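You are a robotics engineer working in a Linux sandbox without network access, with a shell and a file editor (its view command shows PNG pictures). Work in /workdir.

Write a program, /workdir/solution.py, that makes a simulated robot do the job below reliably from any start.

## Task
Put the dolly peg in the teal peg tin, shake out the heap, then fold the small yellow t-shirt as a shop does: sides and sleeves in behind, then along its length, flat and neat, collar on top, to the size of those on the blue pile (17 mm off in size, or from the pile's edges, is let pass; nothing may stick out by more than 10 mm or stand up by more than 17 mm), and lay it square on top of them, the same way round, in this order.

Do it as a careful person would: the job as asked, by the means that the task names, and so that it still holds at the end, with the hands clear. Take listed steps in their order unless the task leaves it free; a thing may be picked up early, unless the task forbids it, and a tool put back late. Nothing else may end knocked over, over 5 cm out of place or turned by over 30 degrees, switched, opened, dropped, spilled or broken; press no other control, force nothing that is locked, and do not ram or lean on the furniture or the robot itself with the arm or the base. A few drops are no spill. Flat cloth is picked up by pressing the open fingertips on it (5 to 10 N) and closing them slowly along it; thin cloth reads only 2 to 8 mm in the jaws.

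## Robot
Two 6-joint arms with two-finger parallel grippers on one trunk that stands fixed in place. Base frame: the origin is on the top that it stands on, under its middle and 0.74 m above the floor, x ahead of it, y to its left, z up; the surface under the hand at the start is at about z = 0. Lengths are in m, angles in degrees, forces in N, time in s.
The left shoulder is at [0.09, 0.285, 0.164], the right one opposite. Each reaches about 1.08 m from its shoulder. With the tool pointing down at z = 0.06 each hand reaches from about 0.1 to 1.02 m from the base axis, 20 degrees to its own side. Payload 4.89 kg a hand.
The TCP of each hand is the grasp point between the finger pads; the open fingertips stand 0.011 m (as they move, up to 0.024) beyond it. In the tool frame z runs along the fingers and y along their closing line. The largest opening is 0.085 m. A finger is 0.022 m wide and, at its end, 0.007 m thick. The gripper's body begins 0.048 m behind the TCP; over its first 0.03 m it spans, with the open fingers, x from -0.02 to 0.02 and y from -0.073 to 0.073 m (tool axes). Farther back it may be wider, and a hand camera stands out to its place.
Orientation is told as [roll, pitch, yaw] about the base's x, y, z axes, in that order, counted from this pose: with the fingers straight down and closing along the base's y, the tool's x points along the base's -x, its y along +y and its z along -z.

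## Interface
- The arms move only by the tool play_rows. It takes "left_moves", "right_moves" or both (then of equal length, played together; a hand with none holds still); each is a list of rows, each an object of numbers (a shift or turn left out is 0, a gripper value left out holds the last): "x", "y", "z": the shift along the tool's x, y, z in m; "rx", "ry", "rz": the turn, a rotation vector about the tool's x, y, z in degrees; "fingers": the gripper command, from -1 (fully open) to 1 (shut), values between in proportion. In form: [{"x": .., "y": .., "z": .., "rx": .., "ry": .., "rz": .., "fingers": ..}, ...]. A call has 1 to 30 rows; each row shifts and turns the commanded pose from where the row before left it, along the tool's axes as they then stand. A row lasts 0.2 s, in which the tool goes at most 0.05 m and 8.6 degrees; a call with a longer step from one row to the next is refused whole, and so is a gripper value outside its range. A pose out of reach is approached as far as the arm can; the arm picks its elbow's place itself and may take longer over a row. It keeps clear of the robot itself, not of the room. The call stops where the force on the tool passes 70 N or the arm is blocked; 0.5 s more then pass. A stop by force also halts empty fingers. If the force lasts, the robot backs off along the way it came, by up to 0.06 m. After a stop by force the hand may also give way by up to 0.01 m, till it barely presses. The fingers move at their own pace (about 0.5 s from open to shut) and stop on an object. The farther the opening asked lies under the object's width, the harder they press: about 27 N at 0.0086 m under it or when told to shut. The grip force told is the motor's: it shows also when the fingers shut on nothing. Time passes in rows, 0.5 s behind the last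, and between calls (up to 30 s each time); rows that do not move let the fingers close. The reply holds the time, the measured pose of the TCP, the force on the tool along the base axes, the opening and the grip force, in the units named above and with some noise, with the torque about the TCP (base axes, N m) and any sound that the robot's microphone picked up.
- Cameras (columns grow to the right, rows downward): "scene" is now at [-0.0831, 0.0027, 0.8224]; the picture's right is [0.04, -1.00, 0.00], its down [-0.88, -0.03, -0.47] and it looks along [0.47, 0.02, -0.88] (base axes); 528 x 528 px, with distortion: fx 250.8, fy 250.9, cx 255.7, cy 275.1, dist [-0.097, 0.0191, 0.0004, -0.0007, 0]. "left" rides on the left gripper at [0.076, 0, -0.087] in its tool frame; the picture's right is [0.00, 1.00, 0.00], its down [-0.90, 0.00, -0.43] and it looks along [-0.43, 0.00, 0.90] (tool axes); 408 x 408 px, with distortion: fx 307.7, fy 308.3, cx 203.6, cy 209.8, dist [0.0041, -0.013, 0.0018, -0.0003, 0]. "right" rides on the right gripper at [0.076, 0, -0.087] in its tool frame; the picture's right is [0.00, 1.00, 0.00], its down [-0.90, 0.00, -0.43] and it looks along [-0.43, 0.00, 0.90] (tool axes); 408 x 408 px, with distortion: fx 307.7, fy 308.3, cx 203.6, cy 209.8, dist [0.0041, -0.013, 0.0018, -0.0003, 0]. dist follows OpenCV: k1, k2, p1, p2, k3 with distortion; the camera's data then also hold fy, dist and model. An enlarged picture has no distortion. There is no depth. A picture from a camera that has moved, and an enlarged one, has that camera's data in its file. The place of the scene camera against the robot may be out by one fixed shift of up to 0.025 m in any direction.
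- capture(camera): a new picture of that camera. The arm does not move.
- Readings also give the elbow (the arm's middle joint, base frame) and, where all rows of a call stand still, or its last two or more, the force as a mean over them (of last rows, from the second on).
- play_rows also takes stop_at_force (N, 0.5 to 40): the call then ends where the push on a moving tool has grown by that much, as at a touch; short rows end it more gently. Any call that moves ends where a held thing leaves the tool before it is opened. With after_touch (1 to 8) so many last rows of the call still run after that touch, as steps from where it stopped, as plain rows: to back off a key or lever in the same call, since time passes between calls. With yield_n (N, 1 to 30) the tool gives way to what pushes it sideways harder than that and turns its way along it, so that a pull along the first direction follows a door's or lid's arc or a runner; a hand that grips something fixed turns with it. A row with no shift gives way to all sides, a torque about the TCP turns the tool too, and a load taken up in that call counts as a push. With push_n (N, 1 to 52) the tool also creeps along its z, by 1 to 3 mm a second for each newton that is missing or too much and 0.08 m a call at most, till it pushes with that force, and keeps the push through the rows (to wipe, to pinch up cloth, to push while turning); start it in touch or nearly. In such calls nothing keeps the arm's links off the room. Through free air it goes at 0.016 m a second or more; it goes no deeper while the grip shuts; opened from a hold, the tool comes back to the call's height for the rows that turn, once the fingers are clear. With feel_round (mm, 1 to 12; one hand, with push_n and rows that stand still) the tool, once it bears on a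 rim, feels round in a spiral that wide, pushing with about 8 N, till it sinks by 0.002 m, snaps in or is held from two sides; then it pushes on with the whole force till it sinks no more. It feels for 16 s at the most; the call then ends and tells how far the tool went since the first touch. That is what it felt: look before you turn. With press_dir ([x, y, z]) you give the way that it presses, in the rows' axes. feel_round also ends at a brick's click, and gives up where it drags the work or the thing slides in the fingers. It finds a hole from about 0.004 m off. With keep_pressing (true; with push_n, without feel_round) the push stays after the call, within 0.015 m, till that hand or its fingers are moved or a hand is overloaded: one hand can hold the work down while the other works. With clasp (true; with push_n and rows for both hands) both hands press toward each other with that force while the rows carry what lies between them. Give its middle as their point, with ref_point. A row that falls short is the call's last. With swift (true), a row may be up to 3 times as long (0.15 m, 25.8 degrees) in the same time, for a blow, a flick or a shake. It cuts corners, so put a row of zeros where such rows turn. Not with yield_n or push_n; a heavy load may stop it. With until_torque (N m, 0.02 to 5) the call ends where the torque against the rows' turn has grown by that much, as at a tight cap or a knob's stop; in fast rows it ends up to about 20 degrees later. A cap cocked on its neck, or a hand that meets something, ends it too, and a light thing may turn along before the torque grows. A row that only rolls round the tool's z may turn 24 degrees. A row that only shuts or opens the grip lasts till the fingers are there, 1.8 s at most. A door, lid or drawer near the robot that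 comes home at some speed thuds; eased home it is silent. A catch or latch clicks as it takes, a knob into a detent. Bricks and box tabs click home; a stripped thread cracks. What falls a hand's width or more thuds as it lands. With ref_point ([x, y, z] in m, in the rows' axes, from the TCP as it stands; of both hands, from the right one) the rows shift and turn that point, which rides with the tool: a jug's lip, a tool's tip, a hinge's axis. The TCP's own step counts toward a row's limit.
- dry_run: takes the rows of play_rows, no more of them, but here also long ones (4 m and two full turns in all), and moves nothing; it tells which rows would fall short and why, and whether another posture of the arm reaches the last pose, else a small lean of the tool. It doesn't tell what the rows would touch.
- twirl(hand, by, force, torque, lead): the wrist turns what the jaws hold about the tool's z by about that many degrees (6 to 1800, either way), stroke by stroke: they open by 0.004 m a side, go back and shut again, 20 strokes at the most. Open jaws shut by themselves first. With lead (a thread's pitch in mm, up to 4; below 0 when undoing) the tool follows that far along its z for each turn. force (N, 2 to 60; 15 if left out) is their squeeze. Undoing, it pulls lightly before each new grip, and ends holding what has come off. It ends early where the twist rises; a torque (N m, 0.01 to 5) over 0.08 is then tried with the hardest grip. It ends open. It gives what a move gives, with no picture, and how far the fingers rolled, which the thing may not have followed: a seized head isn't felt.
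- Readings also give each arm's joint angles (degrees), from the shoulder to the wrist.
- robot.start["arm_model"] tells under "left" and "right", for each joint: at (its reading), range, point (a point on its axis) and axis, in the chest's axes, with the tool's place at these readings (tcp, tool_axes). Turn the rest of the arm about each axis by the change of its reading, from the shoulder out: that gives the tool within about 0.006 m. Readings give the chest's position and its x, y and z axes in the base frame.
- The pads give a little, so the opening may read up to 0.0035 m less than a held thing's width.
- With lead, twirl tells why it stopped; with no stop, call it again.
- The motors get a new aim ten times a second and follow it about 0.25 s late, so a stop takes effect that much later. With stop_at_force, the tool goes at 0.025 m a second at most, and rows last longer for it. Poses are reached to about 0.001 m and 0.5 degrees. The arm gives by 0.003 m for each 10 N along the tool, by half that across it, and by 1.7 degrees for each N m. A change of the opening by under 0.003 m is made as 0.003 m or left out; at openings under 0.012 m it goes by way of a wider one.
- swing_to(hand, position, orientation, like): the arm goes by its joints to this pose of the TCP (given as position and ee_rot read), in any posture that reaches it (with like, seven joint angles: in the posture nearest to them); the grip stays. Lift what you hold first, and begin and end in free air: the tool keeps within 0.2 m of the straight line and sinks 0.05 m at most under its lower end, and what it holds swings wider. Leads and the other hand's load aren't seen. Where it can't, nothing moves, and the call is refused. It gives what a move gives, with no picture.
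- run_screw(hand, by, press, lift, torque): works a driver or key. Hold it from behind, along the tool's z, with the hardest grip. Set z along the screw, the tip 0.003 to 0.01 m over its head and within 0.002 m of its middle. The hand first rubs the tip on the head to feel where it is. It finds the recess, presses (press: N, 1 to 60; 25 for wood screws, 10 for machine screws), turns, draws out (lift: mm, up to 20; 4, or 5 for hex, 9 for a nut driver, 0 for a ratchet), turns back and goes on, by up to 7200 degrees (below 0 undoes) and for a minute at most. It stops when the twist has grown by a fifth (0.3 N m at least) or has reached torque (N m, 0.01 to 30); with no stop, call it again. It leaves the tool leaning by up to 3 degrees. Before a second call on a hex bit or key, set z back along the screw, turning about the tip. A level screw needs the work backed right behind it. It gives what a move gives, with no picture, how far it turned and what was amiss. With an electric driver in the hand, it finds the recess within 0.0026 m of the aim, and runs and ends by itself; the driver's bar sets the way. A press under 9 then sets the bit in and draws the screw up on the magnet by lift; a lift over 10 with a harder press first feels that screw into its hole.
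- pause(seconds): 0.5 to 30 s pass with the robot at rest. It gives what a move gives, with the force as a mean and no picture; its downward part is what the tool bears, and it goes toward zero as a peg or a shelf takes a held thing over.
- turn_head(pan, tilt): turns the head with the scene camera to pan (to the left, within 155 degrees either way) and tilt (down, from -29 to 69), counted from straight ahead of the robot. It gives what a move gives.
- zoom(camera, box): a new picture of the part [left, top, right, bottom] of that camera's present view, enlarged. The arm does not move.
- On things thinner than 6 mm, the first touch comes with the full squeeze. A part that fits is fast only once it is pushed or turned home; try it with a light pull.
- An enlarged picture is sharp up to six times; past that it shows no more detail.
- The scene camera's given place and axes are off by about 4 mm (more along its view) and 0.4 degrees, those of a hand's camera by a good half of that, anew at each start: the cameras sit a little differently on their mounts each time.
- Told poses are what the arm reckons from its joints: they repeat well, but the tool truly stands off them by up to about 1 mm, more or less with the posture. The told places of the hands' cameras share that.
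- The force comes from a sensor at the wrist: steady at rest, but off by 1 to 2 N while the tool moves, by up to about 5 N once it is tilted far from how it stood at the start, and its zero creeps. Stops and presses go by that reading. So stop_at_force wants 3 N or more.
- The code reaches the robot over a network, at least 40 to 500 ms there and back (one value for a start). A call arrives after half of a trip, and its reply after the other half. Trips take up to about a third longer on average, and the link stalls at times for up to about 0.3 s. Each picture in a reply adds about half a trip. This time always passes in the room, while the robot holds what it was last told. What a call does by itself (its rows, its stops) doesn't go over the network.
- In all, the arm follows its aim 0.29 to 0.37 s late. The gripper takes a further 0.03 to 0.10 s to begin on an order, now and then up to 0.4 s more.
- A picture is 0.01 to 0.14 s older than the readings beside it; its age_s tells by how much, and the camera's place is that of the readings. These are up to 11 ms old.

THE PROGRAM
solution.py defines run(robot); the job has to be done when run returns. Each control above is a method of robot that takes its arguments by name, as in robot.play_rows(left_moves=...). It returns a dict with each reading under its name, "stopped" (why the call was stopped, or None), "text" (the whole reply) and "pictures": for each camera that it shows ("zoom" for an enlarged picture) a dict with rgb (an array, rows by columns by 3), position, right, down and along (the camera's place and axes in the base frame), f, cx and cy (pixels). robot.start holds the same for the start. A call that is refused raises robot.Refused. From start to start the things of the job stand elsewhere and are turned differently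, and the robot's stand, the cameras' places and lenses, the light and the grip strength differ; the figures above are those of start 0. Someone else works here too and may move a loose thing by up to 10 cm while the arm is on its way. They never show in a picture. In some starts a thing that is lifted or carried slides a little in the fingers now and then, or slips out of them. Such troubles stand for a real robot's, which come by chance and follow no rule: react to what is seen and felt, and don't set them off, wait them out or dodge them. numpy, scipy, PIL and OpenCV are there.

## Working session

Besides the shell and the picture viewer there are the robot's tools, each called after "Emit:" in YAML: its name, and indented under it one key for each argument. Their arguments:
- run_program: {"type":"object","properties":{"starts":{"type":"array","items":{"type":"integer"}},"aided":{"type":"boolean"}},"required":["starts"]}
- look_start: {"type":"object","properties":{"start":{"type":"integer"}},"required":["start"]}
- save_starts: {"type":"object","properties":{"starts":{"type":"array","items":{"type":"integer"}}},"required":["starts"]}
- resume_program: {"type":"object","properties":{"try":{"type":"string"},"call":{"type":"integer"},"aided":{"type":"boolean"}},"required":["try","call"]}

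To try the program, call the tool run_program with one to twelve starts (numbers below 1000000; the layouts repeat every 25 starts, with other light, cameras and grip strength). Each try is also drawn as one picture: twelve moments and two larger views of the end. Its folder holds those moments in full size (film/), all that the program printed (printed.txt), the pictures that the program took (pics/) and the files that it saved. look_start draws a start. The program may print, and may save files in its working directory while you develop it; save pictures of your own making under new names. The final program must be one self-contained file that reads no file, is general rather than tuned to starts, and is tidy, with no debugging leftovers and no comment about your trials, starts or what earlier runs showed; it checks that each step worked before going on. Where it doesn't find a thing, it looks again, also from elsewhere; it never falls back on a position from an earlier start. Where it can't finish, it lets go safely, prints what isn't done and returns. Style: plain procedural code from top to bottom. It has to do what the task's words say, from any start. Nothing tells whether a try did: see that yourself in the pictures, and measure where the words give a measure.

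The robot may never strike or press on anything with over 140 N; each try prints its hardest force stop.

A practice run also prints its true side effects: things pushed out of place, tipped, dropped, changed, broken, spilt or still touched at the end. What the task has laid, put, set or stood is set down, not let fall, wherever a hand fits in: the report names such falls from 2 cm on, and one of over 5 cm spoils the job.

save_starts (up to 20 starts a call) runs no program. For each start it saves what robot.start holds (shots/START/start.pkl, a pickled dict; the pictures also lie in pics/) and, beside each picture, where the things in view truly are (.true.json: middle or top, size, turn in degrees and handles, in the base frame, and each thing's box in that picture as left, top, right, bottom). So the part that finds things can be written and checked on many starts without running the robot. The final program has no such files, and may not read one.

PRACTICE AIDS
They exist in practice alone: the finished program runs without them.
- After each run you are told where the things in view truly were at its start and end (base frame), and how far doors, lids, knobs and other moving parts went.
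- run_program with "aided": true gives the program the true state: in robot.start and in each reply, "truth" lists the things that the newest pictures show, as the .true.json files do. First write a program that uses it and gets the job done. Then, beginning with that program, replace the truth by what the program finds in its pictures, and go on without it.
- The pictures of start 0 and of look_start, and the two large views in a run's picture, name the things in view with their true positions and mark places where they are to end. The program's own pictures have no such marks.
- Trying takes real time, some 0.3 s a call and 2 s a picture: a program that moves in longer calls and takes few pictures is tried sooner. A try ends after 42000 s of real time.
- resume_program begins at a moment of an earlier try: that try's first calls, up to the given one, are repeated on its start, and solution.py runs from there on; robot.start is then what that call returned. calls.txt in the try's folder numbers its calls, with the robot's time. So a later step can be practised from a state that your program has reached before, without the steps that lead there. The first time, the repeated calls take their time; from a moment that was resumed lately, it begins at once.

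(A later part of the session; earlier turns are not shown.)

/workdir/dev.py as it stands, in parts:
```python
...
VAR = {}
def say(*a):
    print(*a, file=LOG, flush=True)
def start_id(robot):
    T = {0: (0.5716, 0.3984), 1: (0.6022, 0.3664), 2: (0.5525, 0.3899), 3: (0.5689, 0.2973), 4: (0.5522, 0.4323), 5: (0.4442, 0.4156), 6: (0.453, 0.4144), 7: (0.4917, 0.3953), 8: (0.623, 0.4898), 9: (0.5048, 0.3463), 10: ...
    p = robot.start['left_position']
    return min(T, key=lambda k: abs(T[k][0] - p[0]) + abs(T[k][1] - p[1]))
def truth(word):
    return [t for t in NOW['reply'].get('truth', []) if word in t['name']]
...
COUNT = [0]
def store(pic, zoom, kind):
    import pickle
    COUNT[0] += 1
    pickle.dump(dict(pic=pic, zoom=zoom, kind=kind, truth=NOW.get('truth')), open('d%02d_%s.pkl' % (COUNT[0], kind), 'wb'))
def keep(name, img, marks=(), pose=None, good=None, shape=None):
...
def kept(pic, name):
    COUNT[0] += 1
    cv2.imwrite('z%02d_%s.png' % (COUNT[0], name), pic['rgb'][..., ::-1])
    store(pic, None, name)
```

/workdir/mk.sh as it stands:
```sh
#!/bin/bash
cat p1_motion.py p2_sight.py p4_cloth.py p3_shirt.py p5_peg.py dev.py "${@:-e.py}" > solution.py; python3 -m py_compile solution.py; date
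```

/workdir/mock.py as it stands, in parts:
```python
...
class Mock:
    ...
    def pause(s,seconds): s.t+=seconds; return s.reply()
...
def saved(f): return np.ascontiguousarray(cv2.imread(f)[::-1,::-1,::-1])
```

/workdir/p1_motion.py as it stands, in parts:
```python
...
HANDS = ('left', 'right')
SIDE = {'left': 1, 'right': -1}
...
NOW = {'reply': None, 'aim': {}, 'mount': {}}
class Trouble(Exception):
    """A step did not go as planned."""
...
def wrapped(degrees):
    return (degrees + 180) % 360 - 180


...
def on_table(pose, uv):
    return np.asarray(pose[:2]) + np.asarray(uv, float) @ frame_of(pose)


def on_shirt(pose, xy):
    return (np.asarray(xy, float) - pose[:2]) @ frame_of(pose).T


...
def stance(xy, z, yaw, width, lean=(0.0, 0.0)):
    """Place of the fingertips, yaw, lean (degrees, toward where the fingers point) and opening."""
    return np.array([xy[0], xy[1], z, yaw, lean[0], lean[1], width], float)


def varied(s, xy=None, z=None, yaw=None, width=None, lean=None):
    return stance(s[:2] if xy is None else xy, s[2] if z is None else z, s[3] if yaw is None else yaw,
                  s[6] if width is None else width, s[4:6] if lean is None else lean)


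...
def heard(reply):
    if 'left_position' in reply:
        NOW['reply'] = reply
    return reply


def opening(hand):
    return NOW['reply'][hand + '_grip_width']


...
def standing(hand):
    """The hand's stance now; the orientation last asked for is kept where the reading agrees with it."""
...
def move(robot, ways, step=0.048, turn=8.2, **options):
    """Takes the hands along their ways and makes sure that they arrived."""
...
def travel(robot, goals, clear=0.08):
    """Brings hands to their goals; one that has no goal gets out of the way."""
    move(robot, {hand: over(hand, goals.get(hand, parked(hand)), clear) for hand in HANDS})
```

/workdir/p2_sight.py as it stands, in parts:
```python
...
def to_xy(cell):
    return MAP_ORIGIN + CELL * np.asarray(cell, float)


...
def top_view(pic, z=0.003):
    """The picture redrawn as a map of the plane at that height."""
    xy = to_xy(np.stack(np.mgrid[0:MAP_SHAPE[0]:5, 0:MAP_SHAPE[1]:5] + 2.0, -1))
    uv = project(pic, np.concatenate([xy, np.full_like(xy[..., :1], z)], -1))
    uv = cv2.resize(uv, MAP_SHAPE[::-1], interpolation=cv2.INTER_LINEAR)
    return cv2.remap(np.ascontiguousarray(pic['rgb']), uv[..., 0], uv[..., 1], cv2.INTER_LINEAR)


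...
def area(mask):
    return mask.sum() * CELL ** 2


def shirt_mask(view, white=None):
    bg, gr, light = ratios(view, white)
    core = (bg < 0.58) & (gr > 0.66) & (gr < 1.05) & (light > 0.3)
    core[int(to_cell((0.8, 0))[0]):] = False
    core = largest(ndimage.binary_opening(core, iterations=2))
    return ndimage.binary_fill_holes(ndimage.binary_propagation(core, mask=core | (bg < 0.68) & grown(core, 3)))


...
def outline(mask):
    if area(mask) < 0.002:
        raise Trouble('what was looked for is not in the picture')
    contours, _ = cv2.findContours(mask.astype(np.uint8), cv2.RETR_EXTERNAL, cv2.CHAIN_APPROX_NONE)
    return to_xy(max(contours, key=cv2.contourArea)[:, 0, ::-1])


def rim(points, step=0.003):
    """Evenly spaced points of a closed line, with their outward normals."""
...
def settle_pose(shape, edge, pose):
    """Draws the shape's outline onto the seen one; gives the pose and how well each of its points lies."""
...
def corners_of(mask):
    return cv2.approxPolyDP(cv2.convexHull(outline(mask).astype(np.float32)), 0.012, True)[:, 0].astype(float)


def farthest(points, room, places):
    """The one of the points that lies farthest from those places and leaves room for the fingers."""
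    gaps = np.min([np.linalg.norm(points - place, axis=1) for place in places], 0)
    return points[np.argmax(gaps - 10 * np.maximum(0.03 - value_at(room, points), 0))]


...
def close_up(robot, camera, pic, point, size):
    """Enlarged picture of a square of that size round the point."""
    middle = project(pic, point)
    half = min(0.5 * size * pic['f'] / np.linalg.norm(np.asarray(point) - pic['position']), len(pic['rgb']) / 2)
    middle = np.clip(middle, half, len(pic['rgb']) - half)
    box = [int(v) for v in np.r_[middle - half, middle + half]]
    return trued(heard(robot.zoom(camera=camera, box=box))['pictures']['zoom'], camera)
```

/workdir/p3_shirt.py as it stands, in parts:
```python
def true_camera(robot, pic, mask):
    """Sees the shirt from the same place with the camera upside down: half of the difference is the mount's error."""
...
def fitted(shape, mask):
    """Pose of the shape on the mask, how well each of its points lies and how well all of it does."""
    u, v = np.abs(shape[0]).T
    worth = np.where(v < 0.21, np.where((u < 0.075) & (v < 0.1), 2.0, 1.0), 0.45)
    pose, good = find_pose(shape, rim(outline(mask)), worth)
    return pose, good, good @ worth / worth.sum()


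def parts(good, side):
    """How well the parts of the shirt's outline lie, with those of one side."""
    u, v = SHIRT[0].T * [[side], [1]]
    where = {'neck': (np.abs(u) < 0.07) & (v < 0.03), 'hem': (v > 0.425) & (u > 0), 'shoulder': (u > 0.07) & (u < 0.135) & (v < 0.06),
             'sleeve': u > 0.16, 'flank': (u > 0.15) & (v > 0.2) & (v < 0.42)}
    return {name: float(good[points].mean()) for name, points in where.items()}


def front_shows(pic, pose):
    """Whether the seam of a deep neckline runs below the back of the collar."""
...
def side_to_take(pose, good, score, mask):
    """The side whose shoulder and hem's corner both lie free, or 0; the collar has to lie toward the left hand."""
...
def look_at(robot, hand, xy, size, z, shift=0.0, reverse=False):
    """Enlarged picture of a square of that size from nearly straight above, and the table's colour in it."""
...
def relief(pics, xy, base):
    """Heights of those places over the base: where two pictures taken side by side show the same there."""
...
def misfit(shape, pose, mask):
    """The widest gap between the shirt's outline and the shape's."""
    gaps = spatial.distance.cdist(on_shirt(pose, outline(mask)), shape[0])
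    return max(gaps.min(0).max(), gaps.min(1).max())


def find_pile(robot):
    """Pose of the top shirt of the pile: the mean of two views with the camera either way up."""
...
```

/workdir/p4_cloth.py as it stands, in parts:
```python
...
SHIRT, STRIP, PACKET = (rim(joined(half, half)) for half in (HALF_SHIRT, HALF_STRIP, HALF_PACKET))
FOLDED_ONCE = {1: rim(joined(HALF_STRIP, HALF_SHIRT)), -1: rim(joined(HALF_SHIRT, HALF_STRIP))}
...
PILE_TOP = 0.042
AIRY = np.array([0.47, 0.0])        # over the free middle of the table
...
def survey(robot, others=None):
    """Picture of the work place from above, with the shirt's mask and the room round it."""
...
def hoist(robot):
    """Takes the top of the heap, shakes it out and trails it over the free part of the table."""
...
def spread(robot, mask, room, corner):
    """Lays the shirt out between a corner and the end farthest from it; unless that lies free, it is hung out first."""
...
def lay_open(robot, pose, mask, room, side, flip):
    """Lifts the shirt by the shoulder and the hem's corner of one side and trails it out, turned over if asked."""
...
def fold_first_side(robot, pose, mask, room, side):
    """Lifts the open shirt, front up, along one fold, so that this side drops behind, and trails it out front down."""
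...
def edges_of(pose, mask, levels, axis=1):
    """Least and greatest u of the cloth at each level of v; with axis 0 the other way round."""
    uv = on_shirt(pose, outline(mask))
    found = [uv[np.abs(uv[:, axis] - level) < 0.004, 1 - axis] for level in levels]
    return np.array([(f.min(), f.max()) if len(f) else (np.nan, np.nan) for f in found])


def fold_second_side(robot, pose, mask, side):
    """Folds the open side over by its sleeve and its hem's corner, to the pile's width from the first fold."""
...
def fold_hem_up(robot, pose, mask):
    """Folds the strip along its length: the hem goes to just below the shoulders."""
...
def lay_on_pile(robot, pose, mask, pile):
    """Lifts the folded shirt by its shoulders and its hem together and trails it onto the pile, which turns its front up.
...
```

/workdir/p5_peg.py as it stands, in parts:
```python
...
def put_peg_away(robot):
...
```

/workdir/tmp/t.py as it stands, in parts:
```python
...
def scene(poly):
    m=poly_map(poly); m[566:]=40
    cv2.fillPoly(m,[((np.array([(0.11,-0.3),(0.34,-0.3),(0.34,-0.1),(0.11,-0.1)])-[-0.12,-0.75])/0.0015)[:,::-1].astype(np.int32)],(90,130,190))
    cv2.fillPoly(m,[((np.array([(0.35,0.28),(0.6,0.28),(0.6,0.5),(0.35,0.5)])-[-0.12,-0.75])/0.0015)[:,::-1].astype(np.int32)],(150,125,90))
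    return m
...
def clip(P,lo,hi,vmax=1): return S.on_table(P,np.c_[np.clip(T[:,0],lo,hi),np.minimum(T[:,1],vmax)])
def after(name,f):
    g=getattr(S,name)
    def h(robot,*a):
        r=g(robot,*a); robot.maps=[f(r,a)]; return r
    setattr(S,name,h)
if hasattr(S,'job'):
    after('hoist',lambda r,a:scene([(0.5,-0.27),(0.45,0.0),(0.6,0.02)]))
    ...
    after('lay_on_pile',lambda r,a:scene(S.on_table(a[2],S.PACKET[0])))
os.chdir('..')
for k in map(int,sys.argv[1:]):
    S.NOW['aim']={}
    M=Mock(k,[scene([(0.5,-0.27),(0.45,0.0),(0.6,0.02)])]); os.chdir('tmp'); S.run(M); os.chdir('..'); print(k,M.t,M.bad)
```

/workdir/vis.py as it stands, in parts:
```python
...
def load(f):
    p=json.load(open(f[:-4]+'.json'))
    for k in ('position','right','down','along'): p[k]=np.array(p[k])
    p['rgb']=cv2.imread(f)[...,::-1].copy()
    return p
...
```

```bash
cd /workdir; cat ghost.py; cat vm.py; cat tl.py; ls shots; ls runs | tail -30
```

```text
def run(robot):
    """Dry runs only."""
    global in_reach
    heard(robot.start)
    VAR.update(w=0.046, early=0.012, pitch=1)
    pile = find_pile(robot)
    t = max(truth('blue'), key=lambda t: t['centre'][2])
    say('RES pile', pile.round(3), (on_table(pile, (0, 0.1145)) - t['centre'][:2]).round(4), pile[2] - t['yaw'] - 90)
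    say('RES heap', find_shirt(robot).round(3), truth('yellow')[0]['centre'])
    pic, view, mask = survey(robot)
    room = free_room(view, mask)
    k = start_id(robot)
    class Done(Exception): pass
    tries = [0]
    reach = in_reach
    def counted(robot, ways):
        tries[0] += 1
        ok = reach(robot, ways)
        if ok:
            raise Done(np.round([ways[h][3][3:6] for h in HANDS]).tolist())
        return ok
    in_reach = counted
    def attempt(name, f):
        tries[0] = 0
        try:
            f()
        except Done as e:
            say('RES', name, 'ok after', tries[0], e)
        except (Trouble, robot.Refused) as e:
            say('RES', name, 'FAIL', tries[0], e)
    def drawn(shape, pose):
        m = np.zeros(MAP_SHAPE, np.uint8)
        cv2.fillPoly(m, [to_cell(on_table(pose, shape[0]))[:, ::-1].astype(np.int32)], 1)
        return m > 0
    say('RES high', reach(robot, {'right': [stance((0.45, 0.1), 0.53, 90, 0, (12, 15)), stance((0.51, -0.55), 0.05, 90, 0)]}))
    for turn in (0, 180):
        for held in (1, -1):
            pose = places(room, SHIRT[0][held * SHIRT[0][:, 0] < 0.18][::6], np.array([90, 100, 80, 110, 70, 120, 60, 130, 50]) - turn, 0.045, np.array([(0, LENGTH / 2)]))[0]
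            attempt('first %s %s' % (pose.round(2), -held), lambda: fold_first_side(robot, pose, drawn(SHIRT, pose), -held, room))
            ps = places(room, np.vstack([FOLDED_ONCE[held][0][::6], STRIP[0][::6] - [0, 0.03]]), (-125, -135, -115) if turn else (135, 145, 125, 115, 105), 0.025, STRIP[0][::6])
            for p in ps[:2]:
                attempt('  second %s' % p.round(2), lambda: fold_second_side(robot, p, drawn(FOLDED_ONCE[held], p), -held))
                attempt('  hem', lambda: fold_hem_up(robot, p, drawn(STRIP, p)))
                attempt('  pile', lambda: lay_on_pile(robot, p, drawn(PACKET, p), pile))
    in_reach = reach
    try:
        put_peg_away(robot)
    except Trouble as e:
        print(e)
import sys,glob,cv2,numpy as np
# vm.py run regex scale [starts]   one row per start of the kept pictures whose name matches
import re
run,pat,sc=sys.argv[1],sys.argv[2],float(sys.argv[3])
num=lambda d:int(d.split('start')[-1].split('_')[0])
ds=sorted(glob.glob(f'runs/{run}_*'),key=num)
if len(sys.argv)>4: ds=[d for d in ds if str(num(d)) in sys.argv[4:]]
rows=[]
for d in ds:
    ims=[]
    for f in sorted(glob.glob(f'{d}/[vsz][0-9]*.png'),key=lambda f:int(re.findall(r'\d+',f.split('/')[-1])[0])):
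        if not re.search(pat,f.split('/')[-1]): continue
        im=cv2.imread(f)
        if im.shape[:2]==(680,950): im=im[95:495,255:715] if 'end' not in f and 'pile' not in f else im[330:580,470:720]
        s=sc*400/im.shape[0]
        im=cv2.resize(im,None,fx=s,fy=s,interpolation=cv2.INTER_AREA if s<1 else cv2.INTER_CUBIC)[:int(sc*400)]
        cv2.putText(im,str(num(d))+' '+f.split('/')[-1][1:-4],(3,12),0,0.45,(0,0,255),1); ims.append(im)
    if ims: rows.append(ims)
lines=[[]]
for ims in rows:
    if lines[-1] and sum(i.shape[1] for i in lines[-1]+ims)>1990: lines.append([])
    for im in ims:
        if sum(i.shape[1] for i in lines[-1])+im.shape[1]>1990: lines.append([])
        lines[-1].append(im)
lines=[np.hstack(l) for l in lines if l]; W=max(l.shape[1] for l in lines)
out=np.vstack([np.pad(l,((0,0),(0,W-l.shape[1]),(0,0))) for l in lines]); cv2.imwrite('tmp/a.png',out); print(out.shape)
import sys,glob,re
num=lambda d:int(d.split('start')[-1].split('_')[0])
for d in sorted(glob.glob(f'runs/{sys.argv[1]}_*'),key=num):
    if len(sys.argv)>2 and str(num(d)) not in sys.argv[2:]: continue
    t=0; out=[]
    for l in open(d+'/log.txt'):
        m=re.match(r'\s+t=([\d.]+)',l)
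        if m:
            t=float(m[1])
            if 'stopped' in l and 'as was asked' not in l: out.append('[STOP@%d %s]'%(t,l[l.index('stopped'):][11:70]))
        elif l.startswith('=='): out.append('%s@%d'%(l.split()[1],t))
        elif l.startswith(('TROUBLE','FAILED','REDO')): out.append('[%s]'%l.strip()[:50])
        elif l.startswith('SEEN'): out.append('<%s %s>'%(l.split()[1],l.split()[3]))
        elif l.startswith('GRIP'): out.append('g'+'/'.join('%d'%round(1e4*float(x)) for x in re.findall(r', ([\d.]+)\)[,\]]',l)))
        elif l.startswith('splay'): out.append('s%s,h%s'%(l.split()[1],l.split()[3]))
        elif l.startswith('{'): out.append(re.sub(r"[' ]",'',l.strip()))
    print(num(d),' '.join(out))
0
1
10
11
12
13
14
15
16
17
18
19
2
20
21
22
23
24
3
4
5
6
7
8
9
023_start0
023_start10
023_start13
023_start15
023_start17
023_start19
023_start2
023_start21
023_start23
023_start4
023_start5
023_start8
024_start0
024_start11
024_start19
024_start2
024_start4
024_start9
025_start12
025_start13
025_start14
025_start15
025_start16
025_start17
025_start18
025_start19
025_start20
025_start21
025_start22
025_start23
```

```bash
cd /workdir && cat tmp/st.py; cat tmp/mf.py; python3 tl.py 025; python3 - <<'E'
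import pickle
print({k:tuple(pickle.load(open(f'shots/{k}/start.pkl','rb'))['left_position'][:2]) for k in range(25)})
E
```

```text
import sys,os,glob,pickle,re,ast,time; sys.path.insert(0,'/workdir'); os.chdir('/workdir')
import numpy as np, cv2, solution as S
from scipy import ndimage
def relief(pics, pose, base):
    uv = np.stack(np.mgrid[-125:125, -20:260], -1) / 1000
    xy = S.on_table(pose, uv)
    levels = base + np.arange(-0.004, 0.075, 0.0015)
    greys = []
    for pic in pics:
        g = np.log(pic['rgb'][..., :2].sum(2, dtype=np.float32) + 10)
        greys.append(cv2.GaussianBlur(g, (0, 0), 1.0) - cv2.GaussianBlur(g, (0, 0), 6))
    match = []
    for z in levels:
        px = [S.project(pic, np.dstack([xy, np.full(xy.shape[:2], z)])) for pic in pics]
        a, b = (cv2.remap(g, p[..., 0], p[..., 1], cv2.INTER_LINEAR) for g, p in zip(greys, px))
        ab, aa, bb = (cv2.GaussianBlur(v, (0, 0), 3) for v in (a * b, a * a, b * b))
        match.append(cv2.GaussianBlur(ab / np.sqrt(aa * bb + 1e-12), (0, 0), 3))
    match=np.array(match)
    return levels[match.argmax(0)] - base, match.max(0), xy
if __name__=='__main__':
  rows=[]
  for d in sys.argv[1:]:
    L=open(f'runs/{d}/log.txt').read()
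    for f in sorted(glob.glob(f'runs/{d}/d*B.pkl')):
        n=int(f.split('/')[-1][1:3]); name=f.split('_')[-1][:-5]
        if name=='strip': continue
        A=pickle.load(open(f'runs/{d}/d{n-1:02d}_{name}.pkl','rb')); B=pickle.load(open(f,'rb'))['pic']
        pose=np.array(ast.literal_eval(re.findall(r'PROFILE %s (\[[^\]]+\])'%name,L)[0])); base=0.042*('end' in name)
        t0=time.time(); h,m,xy=relief([A['pic'],B],pose,base)
        px=S.project(A['pic'],np.dstack([xy,h+base])); rgb=cv2.remap(A['pic']['rgb'],px[...,0],px[...,1],1)
        bg,gr,l=S.ratios(rgb,A['pic']['white']); on=ndimage.binary_erosion(bg<0.6,iterations=4)
        tz=[t['top_z'] for t in A['truth'] if 'yellow' in t['name']]
        print(d,name,'t %.1f'%(time.time()-t0),'pct',np.percentile(h[on],[5,25,50,75,95,99,100]).round(3),'match',np.percentile(m[on],[5,50]).round(2),'truth',np.array(tz)-base)
        rows.append(np.hstack([rgb[...,::-1],cv2.applyColorMap(np.clip(h/0.06*255,0,255).astype('u1'),cv2.COLORMAP_JET)*(on[...,None]*0.7+0.3)]).astype('u1'))
  while len(rows)%3: rows.append(rows[0]*0)
  cv2.imwrite('tmp/a.png',np.vstack([np.hstack(rows[i:i+3]) for i in range(0,len(rows),3)]))
import sys,os,glob,pickle,re,ast; sys.path.insert(0,'/workdir'); os.chdir('/workdir')
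import numpy as np, solution as S
for name,z in (('once',0.004),('strip',0.008),('packet',0.014)):
  for f in sorted(glob.glob(f'runs/02[15]_*/d*_{name}.pkl')):
    pic=pickle.load(open(f,'rb'))['pic']; view=S.top_view(pic,z); mask=S.shirt_mask(view,pic.get('white'))
    fits=[(S.fitted(sh,mask),sh) for sh in (S.FOLDED_ONCE.values() if name=='once' else [getattr(S,name.upper())])]
    (pose,good,score),sh=max(fits,key=lambda f:f[0][2])
    print(name,f[6:20],'score %.2f misfit %.3f'%(score,S.misfit(sh,pose,mask)))
12 {w:0.046,early:0.004,pitch:1,pat:0,cap:330} hoist@24 spread@56 g44 g36 open@104 g36/36 <open 0.68> first@138 g32/36 <once 0.64> second@161 s0,h0 g24/24 <strip 0.71> hem@181 s6,h0 g36/48 pile@218 <packet 0.85> [FAILED the hands cannot reach all the way to the p] hoist@224 spread@252 g44 g36 spread@298 g36 g32 [FAILED late]
13 {w:0.04,early:0.004,pitch:1,pat:1,cap:330} [TROUBLE the peg is not in the fingers] hoist@42 spread@71 g41 g49 spread@118 g29 g64 spread@166 g49 g41 spread@212 g35 g35 spread@262 g35 g43 spread@309 g43 g35 [FAILED late]
14 {w:0.046,early:0.004,pitch:1,pat:1,cap:330} hoist@26 spread@59 g35 g40 spread@110 g40 g35 spread@153 g35 g32 open@199 g35/29 <open 0.62> first@228 g40/40 [STOP@251 row 19 (right hand): the force on the tool passed its limit] [TROUBLE stopped in row 19 (right hand): the force ] spread@257 g35 g40 open@301 g40/35 open@328 g35/32 [TROUBLE a pose was out of reach] [FAILED late]
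15 {w:0.046,early:0.004,pitch:0.7,pat:0,cap:330} hoist@24 spread@52 g35 g24 open@96 g28/35 open@133 g28/35 <open 0.72> first@164 g32/46 <once 0.48> second@191 s0,h0 g24/28 <strip 0.68> hem@210 s6,h0 g28/32 pile@247 <packet 0.69> s3,h26 g0/59 g18 g63 <end 0.59>
16 {w:0.046,early:0.004,pitch:1,pat:0,cap:330} hoist@28 spread@60 g45 g32 open@106 g35/35 open@139 g32/32 <open 0.69> first@175 g45/35 [STOP@195 row 19 (right hand): the force on the tool passed its limit] [TROUBLE stopped in row 19 (right hand): the force ] open@201 g32/32 [TROUBLE a pose was out of reach] hoist@229 g32 spread@268 g40 g48 open@313 g35/35 [FAILED late]
17 {w:0.046,early:0.004,pitch:0.7,pat:1,cap:330} hoist@27 spread@60 g48 g35 spread@107 g35 g32 spread@152 g35 g45 spread@197 g35 [STOP@229 row 3 (left hand): the held thing left the tool; the comman] [STOP@230 row 1 (left hand): the held thing left the tool; the comman] [TROUBLE stopped in row 1 (left hand): the held thi] hoist@232 g32 spread@273 g29 [STOP@297 row 13 (left hand): the force on the tool passed its limit ] [TROUBLE stopped in row 13 (left hand): the force o] hoist@299 g29 spread@342 g35 g32 [FAILED late]
18 {w:0.046,early:0.004,pitch:0.7,pat:0,cap:330} hoist@31 spread@66 g40 g32 open@114 g40/36 [TROUBLE a pose was out of reach] hoist@140 g40 spread@182 g43 g36 open@233 g36/36 [TROUBLE a pose was out of reach] hoist@268 g36 spread@309 g43 g36 [FAILED late]
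19 {w:0.046,early:0.012,pitch:0.7,pat:0,cap:330} hoist@28 spread@62 g40 g32 spread@113 g36 g36 open@161 g36/32 open@189 g36/36 [TROUBLE a pose was out of reach] hoist@211 g40 spread@255 g44 g32 open@303 g36/40 [FAILED late]
20 {w:0.046,early:0.012,pitch:0.7,pat:0,cap:330} hoist@25 spread@53 g36 g36 open@103 g40/36 open@129 g32/32 <open 0.70> first@157 g32/40 [STOP@179 row 19 (right hand): the force on the tool passed its limit] [TROUBLE stopped in row 19 (right hand): the force ] spread@186 g40 g36 open@232 g36/32 open@259 g32/32 <open 0.69> first@286 g40/36 [STOP@305 row 19 (right hand): the force on the tool passed its limit] [TROUBLE stopped in row 19 (right hand): the force ] open@311 g36/32 [TROUBLE a pose was out of reach] [FAILED late]
21 {w:0.046,early:0.004,pitch:1,pat:1,cap:330} hoist@26 spread@59 g32 g36 open@108 g32/36 open@137 g36/32 <open 0.65> first@170 g43/43 [STOP@194 row 19 (right hand): the force on the tool passed its limit] [TROUBLE stopped in row 19 (right hand): the force ] open@200 g36/36 [TROUBLE a pose was out of reach] hoist@227 g36 spread@269 g40 g32 open@314 g29/40 [FAILED late]
22 {w:0.046,early:0.012,pitch:1,pat:0,cap:330} hoist@37 spread@71 g40 g36 open@126 g36/36 open@155 g40/32 <open 0.63> first@191 g40/43 [STOP@213 row 19 (right hand): the force on the tool passed its limit] [TROUBLE stopped in row 19 (right hand): the force ] spread@220 g43 g36 open@266 g29/36 <open 0.65> first@303 g40/49 <once 0.64> second@333 s0,h0 g23/29 <strip 0.69> hem@361 s6,h0 g40/36 pile@397 <packet 0.70> s3,h26 g23/72 g29 g29 [FAILED the fingers do not get hold of the cloth]
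23 {w:0.046,early:0.012,pitch:1,pat:1,cap:330} hoist@26 spread@59 g41 g32 spread@109 g32 g43 open@152 g32/28 open@180 g32/36 <open 0.69> first@213 g36/41 [STOP@236 row 19 (right hand): the force on the tool passed its limit] [TROUBLE stopped in row 19 (right hand): the force ] spread@243 g41 g41 open@293 g36/36 open@321 g36/41 [FAILED late]
{0: (0.5716, 0.3984), 1: (0.6022, 0.3664), 2: (0.5525, 0.3899), 3: (0.5689, 0.2973), 4: (0.5522, 0.4323), 5: (0.4442, 0.4156), 6: (0.453, 0.4144), 7: (0.4917, 0.3953), 8: (0.623, 0.4898), 9: (0.5048, 0.3463), 10: (0.4682, 0.3079), 11: (0.4797, 0.2914), 12: (0.5465, 0.4235), 13: (0.5829, 0.4362), 14: (0.4909, 0.4503), 15: (0.5563, 0.3829), 16: (0.5777, 0.3779), 17: (0.5999, 0.4415), 18: (0.5291, 0.3607), 19: (0.5954, 0.5124), 20: (0.6386, 0.4717), 21: (0.4813, 0.377), 22: (0.536, 0.4711), 23: (0.5924, 0.4736), 24: (0.4971, 0.3382)}
```

```bash
cd /workdir && mkdir -p old/v25b && cp e.py old/v25b/ && cat > e.py <<'E'


# ---------------------------------------------------------------- the job

def let_go(robot):
    """Lowers what the hands hold onto the free part of the table and opens them."""
    shut = {hand: standing(hand) for hand in HANDS if opening(hand) < 0.015}
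    if shut:
        middle = np.mean([s[:3] for s in shut.values()], 0)
        shift = (AIRY - middle[:2]) * (middle[2] > 0.1)
        ways = {hand: [varied(s, s[:2] + shift, z, width=width) for z, width in ((s[2], 0), (min(s[2], 0.03), 0), (min(s[2], 0.03), 0.05))] for hand, s in shut.items()}
        for way in (ways, {hand: [varied(s, width=0.05)] for hand, s in shut.items()}):
            try:
                return move(robot, way)
            except Trouble:
                pass


def report(pose, mask, name):
    e = edges_of(pose, mask, np.arange(0.04, 0.42, 0.04))
    uv = on_shirt(pose, outline(mask))
    say('PROFILE', name, np.round(pose, 3).tolist(), 'lo', np.round(e[:, 0] * 1000), 'hi', np.round(e[:, 1] * 1000), 'v', np.round(uv[:, 1].min() * 1000), np.round(uv[:, 1].max() * 1000))


def examine(robot, shape, pose, name, z=0.004, base=0.0, hand='left'):
    """Looks closely at the cloth that should lie as the shape; gives its pose, its mask and its heights."""
    middle, size = on_table(pose, (shape[0].max(0) + shape[0].min(0)) / 2), np.ptp(shape[0], axis=0).max() + 0.09
    zoom, white = look_at(robot, hand, middle, size, base + z)
    view = top_view(zoom, base + z)
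    mask = shirt_mask(view, white)
    found, good, score = fitted(shape, mask)
    if abs(wrapped(found[2] - pose[2])) > 30:
        found, good = settle_pose(shape, rim(outline(mask)), pose)
    say('SEEN', name, 'score %.2f' % score, 'misfit %.3f' % misfit(shape, found, mask), 'off', np.round(on_shirt(pose, found[:2]), 3), round(wrapped(found[2] - pose[2]), 1))
    keep(name, view, pose=found if hand == 'left' else pose, good=good, shape=shape); kept(dict(zoom, white=white), name); report(found if hand == 'left' else pose, mask, name)
    other = look_at(robot, hand, middle, size, base + z, 0.3 * size * SIDE[hand])[0]
    store(other, None, name + 'B')
    box = ndimage.find_objects(mask.astype(int))[0]
    heights = relief([zoom, other], to_xy(np.stack(np.mgrid[box], -1)), base)
    heights[~ndimage.binary_erosion(mask, iterations=3)[box]] = np.nan
    say('RELIEF', name, np.nanpercentile(heights, [5, 50, 95, 99.5, 100]).round(3), 'known %.2f' % (np.isfinite(heights).sum() / mask.sum()))
    kept_relief(heights, name)
    return found, mask, heights


def open_up(robot, heaped):
    """Works on the shirt till it lies open and flat, front up; gives its pose, mask and room, and a side that lies free."""
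    opened = setbacks = 0
    while NOW['reply']['time_s'] < VAR['cap'] + 30:
        try:
            if heaped or setbacks > 1:
                late('hoist')
                hoist(robot)
            released = [standing(hand)[:2] for hand in HANDS]
            pic, mask, room = survey(robot)
            heaped = area(mask) < 0.02
            if heaped:
                continue
            if 'left' not in NOW['mount']:
                true_camera(robot, pic, mask)
            pose, good, score = fitted(SHIRT, mask)
            side = 0 if setbacks == 1 else side_to_take(pose, good, score, mask)
            p = parts(good, side or 1)
            say('FIT', np.round(pose, 3).tolist(), 'score %.2f area %.4f' % (score, area(mask)), side, {n: round(g, 2) for n, g in p.items()})
            keep('fit', top_view(pic), pose=pose, good=good)
            if not side:
                store(pic, None, 'fit')
                late('spread')
                spread(robot, mask, room, farthest(corners_of(mask), room, released))
            else:
                zoom = close_up(robot, 'left', pic, np.r_[on_table(pose, (0, 0.04)), 0], 0.2)
                store(pic, zoom, 'fit')
                front = front_shows(zoom, pose)
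                if opened and front and area(mask) > 0.115 and min(parts(good, side).values()) > max(0.8 - 0.12 * opened, 0.3):
                    return *examine(robot, SHIRT, pose, 'open')[:2], room, side
                late('open')
                lay_open(robot, pose, mask, room, side, not front)
                opened += 1
            setbacks = 0
        except Trouble as e:
            say('TROUBLE', e)
            let_go(robot)
            setbacks += 1
    raise SystemExit('late')


def late(name):
    if NOW['reply']['time_s'] > VAR['cap']:
        raise SystemExit('late')
    say('==', name)


def fold_up(robot, pose, mask, room, side):
    """Folds the open shirt, and makes sure of each fold before the next."""
    say('== first', side)
    pose = fold_first_side(robot, pose, mask, room, side)
    pose, mask, heights = examine(robot, FOLDED_ONCE[-side], pose, 'once')
    widths = np.ptp(edges_of(pose, mask, np.arange(0.26, 0.41, 0.02)), axis=1)
    say('WIDTHS', widths.round(3))
    if not np.all(np.abs(widths - 0.245) < 0.024) or misfit(FOLDED_ONCE[-side], pose, mask) > 0.045:
        raise Trouble('the first side does not lie flat')
    say('== second')
    fold_second_side(robot, pose, mask, side)
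    pose, mask, heights = examine(robot, STRIP, pose, 'strip', 0.008)
    if misfit(STRIP, pose, mask) > 0.03:
        raise Trouble('the second side does not lie flat')
    say('== hem')
    fold_hem_up(robot, pose, mask)
    return pose


def pat(robot, pile):
    for u in (0.07, 0, -0.07):
        s = stance(on_table(pile, (u, 0.205)), PILE_TOP + 0.045, 0, 0.02, (-10, -15))
        travel(robot, {'right': s}, 0.1) if u > 0 else move(robot, {'right': [s]})
        move(robot, {'right': [varied(s, z=PILE_TOP)]}, stop_at_force=6)
        robot.pause(seconds=1)
        move(robot, {'right': [s]})


def run(robot):
    heard(robot.start)
    k = start_id(robot); say('key', k, time.time())
    VAR.update(w3=(0.034, 0.044)[k % 2], curl=(0, 12)[k % 2], w4=(0.046, 0.054)[k // 2 % 2], early=(0.012, 0.004)[k // 4 % 2], pitch=(1, 0.7)[k % 3 == 0], pat=k % 4 in (0, 3), cap=300)
    say(VAR)
    try:
        put_peg_away(robot)
        heaped = True
        while True:
            try:
                lie = open_up(robot, heaped)
                heaped = False
                pose = fold_up(robot, *lie)
                pile = find_pile(robot)
                say('== pile', pile.round(4), truth('blue'))
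                pose, mask, heights = examine(robot, PACKET, pose, 'packet', 0.014)
                heaped = True
                lay_on_pile(robot, pose, mask, pile)
                examine(robot, PACKET, pile, 'end', 0.014, PILE_TOP, 'right')
                if VAR['pat']:
                    pat(robot, pile)
                    examine(robot, PACKET, pile, 'endpat', 0.014, PILE_TOP, 'right')
                    break
                say('== done')
                if k % 4 == 1:
                    break
                hoist(robot)
                say('== pile', find_pile(robot).round(4), truth('blue'))
                break
            except Trouble as e:
                say('FAILED', e); print('FAILED', str(e)[:100])
                let_go(robot)
        travel(robot, {})
    except (Trouble, robot.Refused, SystemExit) as e:
        say('FAILED', e); print('FAILED', str(e)[:100])
    except Exception:
        say(traceback.format_exc()); print('CRASH')
    say(time.time())
E
python3 - <<'E'
import pickle,re
T={k:tuple(pickle.load(open(f'/workdir/shots/{k}/start.pkl','rb'))['left_position'][:2]) for k in range(25)}
s=open('/workdir/dev.py').read()
s=re.sub(r"    T = \{0:.*\n","    T = %r\n"%T,s)
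s+='''def kept_relief(h, name):
    COUNT[0] += 1
    im = cv2.applyColorMap(np.clip(np.nan_to_num(h) / 0.05 * 255, 0, 255).astype('u1'), cv2.COLORMAP_JET) * np.isfinite(h)[..., None]
    cv2.imwrite('z%02d_%sH.png' % (COUNT[0], name), im.astype('u1')[::-1, ::-1])
'''
open('/workdir/dev.py','w').write(s)
s=open('/workdir/tmp/t.py').read()
a=s.index("if hasattr(S,'job')"); b=s.index("os.chdir('..')\nfor")
s=s[:a]+'''if hasattr(S,'open_up'):
    after('hoist',lambda r,a:scene([(0.5,-0.27),(0.4,0.0),(0.6,0.02)]))
    after('spread',lambda r,a:saved('../runs/010_start2/v03_c.png'))
    after('lay_open',lambda r,a:scene(clip(P,-1,1)))
    after('fold_first_side',lambda r,a:scene(S.on_table(r,S.FOLDED_ONCE[-a[3]][0])))
    after('fold_second_side',lambda r,a:scene(S.on_table(a[0],S.STRIP[0])))
    after('fold_hem_up',lambda r,a:scene(S.on_table(a[0],S.PACKET[0])))
    S.front_shows=lambda *a: True
    S.put_peg_away=lambda r:None
    S.find_pile=lambda r:np.array([0.33,-0.22,2.])
    after('lay_on_pile',lambda r,a:scene(S.on_table(a[2],S.PACKET[0])))
'''+s[b:]
s=s.replace("M=Mock(k,[scene([(0.5,-0.27),(0.45,0.0),(0.6,0.02)])])","M=Mock(k,[scene([(0.5,-0.27),(0.4,0.0),(0.6,0.02)])])")
open('/workdir/tmp/t.py','w').write(s)
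E
./mk.sh e.py && python3 tmp/t.py 0 | grep -v ARMS; grep -v "^  t=\|dry:" tmp/log.txt log.txt 2>/dev/null | cut -c1-260 | head -80
```

```text
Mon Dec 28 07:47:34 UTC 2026
!! 84.0 REACH right [0.854 0.113 0.283] (np.float64(0.8249252438955709), np.float64(22.104496438127214))
!! 130.2 REACH right [0.854 0.113 0.283] (np.float64(0.8248469131579522), np.float64(22.108089082352237))
!! 176.4 REACH right [0.854 0.113 0.283] (np.float64(0.8249390114552644), np.float64(22.106784602904778))
!! 222.6 REACH right [0.854 0.113 0.283] (np.float64(0.8249146506207831), np.float64(22.106086708331492))
!! 268.8 REACH right [0.854 0.113 0.283] (np.float64(0.8249122463180476), np.float64(22.10806351065221))
!! 315.0 REACH right [0.854 0.113 0.283] (np.float64(0.8249270458757025), np.float64(22.10256272818527))
FAILED late
0 326.60000000000014 6
log.txt:key 0 1798444054.4148953
log.txt:{'w3': 0.034, 'curl': 0, 'w4': 0.046, 'early': 0.012, 'pitch': 0.7, 'pat': True, 'cap': 300}
log.txt:== hoist
log.txt:   TRUTH {'centre': [0.165, 0.209, 0.033], 'corners': [[0.072, 0.27, 0.01], [0.149, 0.099, 0.008], [0.251, 0.136, 0.028], [0.184, 0.298, 0.007]], 'top_z': 0.111, 'own_corners': [[0.097, 0.209, 0.001], [0.156, 0.211, 0.001], [0.199, 0.11, 0.001], [0.11,
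log.txt:HEAP [ 0.477 -0.055]
log.txt:   TRUTH {'centre': [0.165, 0.209, 0.033], 'corners': [[0.072, 0.27, 0.01], [0.149, 0.099, 0.008], [0.251, 0.136, 0.028], [0.184, 0.298, 0.007]], 'top_z': 0.111, 'own_corners': [[0.097, 0.209, 0.001], [0.156, 0.211, 0.001], [0.199, 0.11, 0.001], [0.11,
log.txt:   TRUTH {'centre': [0.165, 0.209, 0.033], 'corners': [[0.072, 0.27, 0.01], [0.149, 0.099, 0.008], [0.251, 0.136, 0.028], [0.184, 0.298, 0.007]], 'top_z': 0.111, 'own_corners': [[0.097, 0.209, 0.001], [0.156, 0.211, 0.001], [0.199, 0.11, 0.001], [0.11,
log.txt:MOUNT [0. 0.]
log.txt:FIT [0.519, -0.254, 230.398] score 0.24 area 0.0282 0 {'neck': 0.17, 'hem': 0.0, 'shoulder': 0.96, 'sleeve': 0.76, 'flank': 0.04}
log.txt:KEEP 1 fit
log.txt:== spread
log.txt:GRIP 0 0.0012 [('right', np.float64(0.04), 0.005)]
log.txt:   TRUTH {'centre': [0.165, 0.209, 0.033], 'corners': [[0.072, 0.27, 0.01], [0.149, 0.099, 0.008], [0.251, 0.136, 0.028], [0.184, 0.298, 0.007]], 'top_z': 0.111, 'own_corners': [[0.097, 0.209, 0.001], [0.156, 0.211, 0.001], [0.199, 0.11, 0.001], [0.11,
log.txt:KEEP 3 trail
log.txt:places [(np.float64(0.018), [0.27, 0.07, 148.0]), (np.float64(0.016), [0.27, 0.1, 142.0]), (np.float64(0.014), [0.28, 0.05, 154.0]), (np.float64(0.011), [0.27, 0.12, 135.0])]
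log.txt:GRIP 0 0.0012 [('left', np.float64(0.04), 0.005)]
log.txt:   TRUTH {'centre': [0.165, 0.209, 0.033], 'corners': [[0.072, 0.27, 0.01], [0.149, 0.099, 0.008], [0.251, 0.136, 0.028], [0.184, 0.298, 0.007]], 'top_z': 0.111, 'own_corners': [[0.097, 0.209, 0.001], [0.156, 0.211, 0.001], [0.199, 0.11, 0.001], [0.11,
log.txt:FIT [0.629, -0.227, 316.55] score 0.64 area 0.0896 0 {'neck': 0.97, 'hem': 0.0, 'shoulder': 0.98, 'sleeve': 0.17, 'flank': 0.0}
log.txt:KEEP 5 fit
log.txt:== spread
log.txt:places [(np.float64(-0.013), [0.31, 0.01, 148.0]), (np.float64(-0.01), [0.31, 0.07, 154.0]), (np.float64(-0.012), [0.31, 0.11, 135.0])]
log.txt:GRIP 0 0.0012 [('left', np.float64(0.04), 0.005), ('right', np.float64(0.04), 0.005)]
log.txt:   TRUTH {'centre': [0.165, 0.209, 0.033], 'corners': [[0.072, 0.27, 0.01], [0.149, 0.099, 0.008], [0.251, 0.136, 0.028], [0.184, 0.298, 0.007]], 'top_z': 0.111, 'own_corners': [[0.097, 0.209, 0.001], [0.156, 0.211, 0.001], [0.199, 0.11, 0.001], [0.11,
log.txt:FIT [0.629, -0.227, 316.569] score 0.64 area 0.0896 0 {'neck': 0.97, 'hem': 0.0, 'shoulder': 0.98, 'sleeve': 0.17, 'flank': 0.0}
log.txt:KEEP 8 fit
log.txt:== spread
log.txt:GRIP 0 0.0012 [('right', np.float64(0.04), 0.005)]
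log.txt:   TRUTH {'centre': [0.165, 0.209, 0.033], 'corners': [[0.072, 0.27, 0.01], [0.149, 0.099, 0.008], [0.251, 0.136, 0.028], [0.184, 0.298, 0.007]], 'top_z': 0.111, 'own_corners': [[0.097, 0.209, 0.001], [0.156, 0.211, 0.001], [0.199, 0.11, 0.001], [0.11,
log.txt:KEEP 10 trail
log.txt:places [(np.float64(-0.013), [0.31, 0.01, 148.0]), (np.float64(-0.01), [0.31, 0.07, 154.0]), (np.float64(-0.012), [0.31, 0.11, 135.0])]
log.txt:GRIP 0 0.0012 [('left', np.float64(0.04), 0.005)]
log.txt:   TRUTH {'centre': [0.165, 0.209, 0.033], 'corners': [[0.072, 0.27, 0.01], [0.149, 0.099, 0.008], [0.251, 0.136, 0.028], [0.184, 0.298, 0.007]], 'top_z': 0.111, 'own_corners': [[0.097, 0.209, 0.001], [0.156, 0.211, 0.001], [0.199, 0.11, 0.001], [0.11,
log.txt:FIT [0.629, -0.227, 316.556] score 0.64 area 0.0896 0 {'neck': 0.97, 'hem': 0.0, 'shoulder': 0.98, 'sleeve': 0.17, 'flank': 0.0}
log.txt:KEEP 12 fit
log.txt:== spread
log.txt:GRIP 0 0.0012 [('right', np.float64(0.04), 0.005)]
log.txt:   TRUTH {'centre': [0.165, 0.209, 0.033], 'corners': [[0.072, 0.27, 0.01], [0.149, 0.099, 0.008], [0.251, 0.136, 0.028], [0.184, 0.298, 0.007]], 'top_z': 0.111, 'own_corners': [[0.097, 0.209, 0.001], [0.156, 0.211, 0.001], [0.199, 0.11, 0.001], [0.11,
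log.txt:KEEP 14 trail
log.txt:places [(np.float64(-0.013), [0.31, 0.01, 148.0]), (np.float64(-0.01), [0.31, 0.07, 154.0]), (np.float64(-0.012), [0.31, 0.11, 135.0])]
log.txt:GRIP 0 0.0012 [('left', np.float64(0.04), 0.005)]
log.txt:   TRUTH {'centre': [0.165, 0.209, 0.033], 'corners': [[0.072, 0.27, 0.01], [0.149, 0.099, 0.008], [0.251, 0.136, 0.028], [0.184, 0.298, 0.007]], 'top_z': 0.111, 'own_corners': [[0.097, 0.209, 0.001], [0.156, 0.211, 0.001], [0.199, 0.11, 0.001], [0.11,
log.txt:FIT [0.629, -0.227, 316.562] score 0.64 area 0.0896 0 {'neck': 0.97, 'hem': 0.0, 'shoulder': 0.98, 'sleeve': 0.17, 'flank': 0.0}
log.txt:KEEP 16 fit
log.txt:== spread
log.txt:GRIP 0 0.0012 [('right', np.float64(0.04), 0.005)]
log.txt:   TRUTH {'centre': [0.165, 0.209, 0.033], 'corners': [[0.072, 0.27, 0.01], [0.149, 0.099, 0.008], [0.251, 0.136, 0.028], [0.184, 0.298, 0.007]], 'top_z': 0.111, 'own_corners': [[0.097, 0.209, 0.001], [0.156, 0.211, 0.001], [0.199, 0.11, 0.001], [0.11,
log.txt:KEEP 18 trail
log.txt:places [(np.float64(-0.013), [0.31, 0.01, 148.0]), (np.float64(-0.01), [0.31, 0.07, 154.0]), (np.float64(-0.012), [0.31, 0.11, 135.0])]
log.txt:GRIP 0 0.0012 [('left', np.float64(0.04), 0.005)]
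log.txt:   TRUTH {'centre': [0.165, 0.209, 0.033], 'corners': [[0.072, 0.27, 0.01], [0.149, 0.099, 0.008], [0.251, 0.136, 0.028], [0.184, 0.298, 0.007]], 'top_z': 0.111, 'own_corners': [[0.097, 0.209, 0.001], [0.156, 0.211, 0.001], [0.199, 0.11, 0.001], [0.11,
log.txt:FIT [0.629, -0.227, 316.557] score 0.64 area 0.0896 0 {'neck': 0.97, 'hem': 0.0, 'shoulder': 0.98, 'sleeve': 0.17, 'flank': 0.0}
log.txt:KEEP 20 fit
log.txt:== spread
log.txt:GRIP 0 0.0012 [('right', np.float64(0.04), 0.005)]
log.txt:   TRUTH {'centre': [0.165, 0.209, 0.033], 'corners': [[0.072, 0.27, 0.01], [0.149, 0.099, 0.008], [0.251, 0.136, 0.028], [0.184, 0.298, 0.007]], 'top_z': 0.111, 'own_corners': [[0.097, 0.209, 0.001], [0.156, 0.211, 0.001], [0.199, 0.11, 0.001], [0.11,
log.txt:KEEP 22 trail
log.txt:places [(np.float64(-0.013), [0.31, 0.01, 148.0]), (np.float64(-0.01), [0.31, 0.07, 154.0]), (np.float64(-0.012), [0.31, 0.11, 135.0])]
log.txt:GRIP 0 0.0012 [('left', np.float64(0.04), 0.005)]
log.txt:   TRUTH {'centre': [0.165, 0.209, 0.033], 'corners': [[0.072, 0.27, 0.01], [0.149, 0.099, 0.008], [0.251, 0.136, 0.028], [0.184, 0.298, 0.007]], 'top_z': 0.111, 'own_corners': [[0.097, 0.209, 0.001], [0.156, 0.211, 0.001], [0.199, 0.11, 0.001], [0.11,
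log.txt:FIT [0.629, -0.227, 316.563] score 0.64 area 0.0896 0 {'neck': 0.97, 'hem': 0.0, 'shoulder': 0.98, 'sleeve': 0.17, 'flank': 0.0}
log.txt:KEEP 24 fit
log.txt:== spread
log.txt:GRIP 0 0.0012 [('right', np.float64(0.04), 0.005)]
log.txt:   TRUTH {'centre': [0.165, 0.209, 0.033], 'corners': [[0.072, 0.27, 0.01], [0.149, 0.099, 0.008], [0.251, 0.136, 0.028], [0.184, 0.298, 0.007]], 'top_z': 0.111, 'own_corners': [[0.097, 0.209, 0.001], [0.156, 0.211, 0.001], [0.199, 0.11, 0.001], [0.11,
log.txt:KEEP 26 trail
log.txt:places [(np.float64(-0.013), [0.31, 0.01, 148.0]), (np.float64(-0.01), [0.31, 0.07, 154.0]), (np.float64(-0.012), [0.31, 0.11, 135.0])]
log.txt:GRIP 0 0.0012 [('left', np.float64(0.04), 0.005)]
log.txt:   TRUTH {'centre': [0.165, 0.209, 0.033], 'corners': [[0.072, 0.27, 0.01], [0.149, 0.099, 0.008], [0.251, 0.136, 0.028], [0.184, 0.298, 0.007]], 'top_z': 0.111, 'own_corners': [[0.097, 0.209, 0.001], [0.156, 0.211, 0.001], [0.199, 0.11, 0.001], [0.11,
log.txt:FIT [0.629, -0.227, 316.57] score 0.64 area 0.0896 0 {'neck': 0.97, 'hem': 0.0, 'shoulder': 0.98, 'sleeve': 0.17, 'flank': 0.0}
log.txt:KEEP 28 fit
log.txt:FAILED late
log.txt:1798444057.5448422
```

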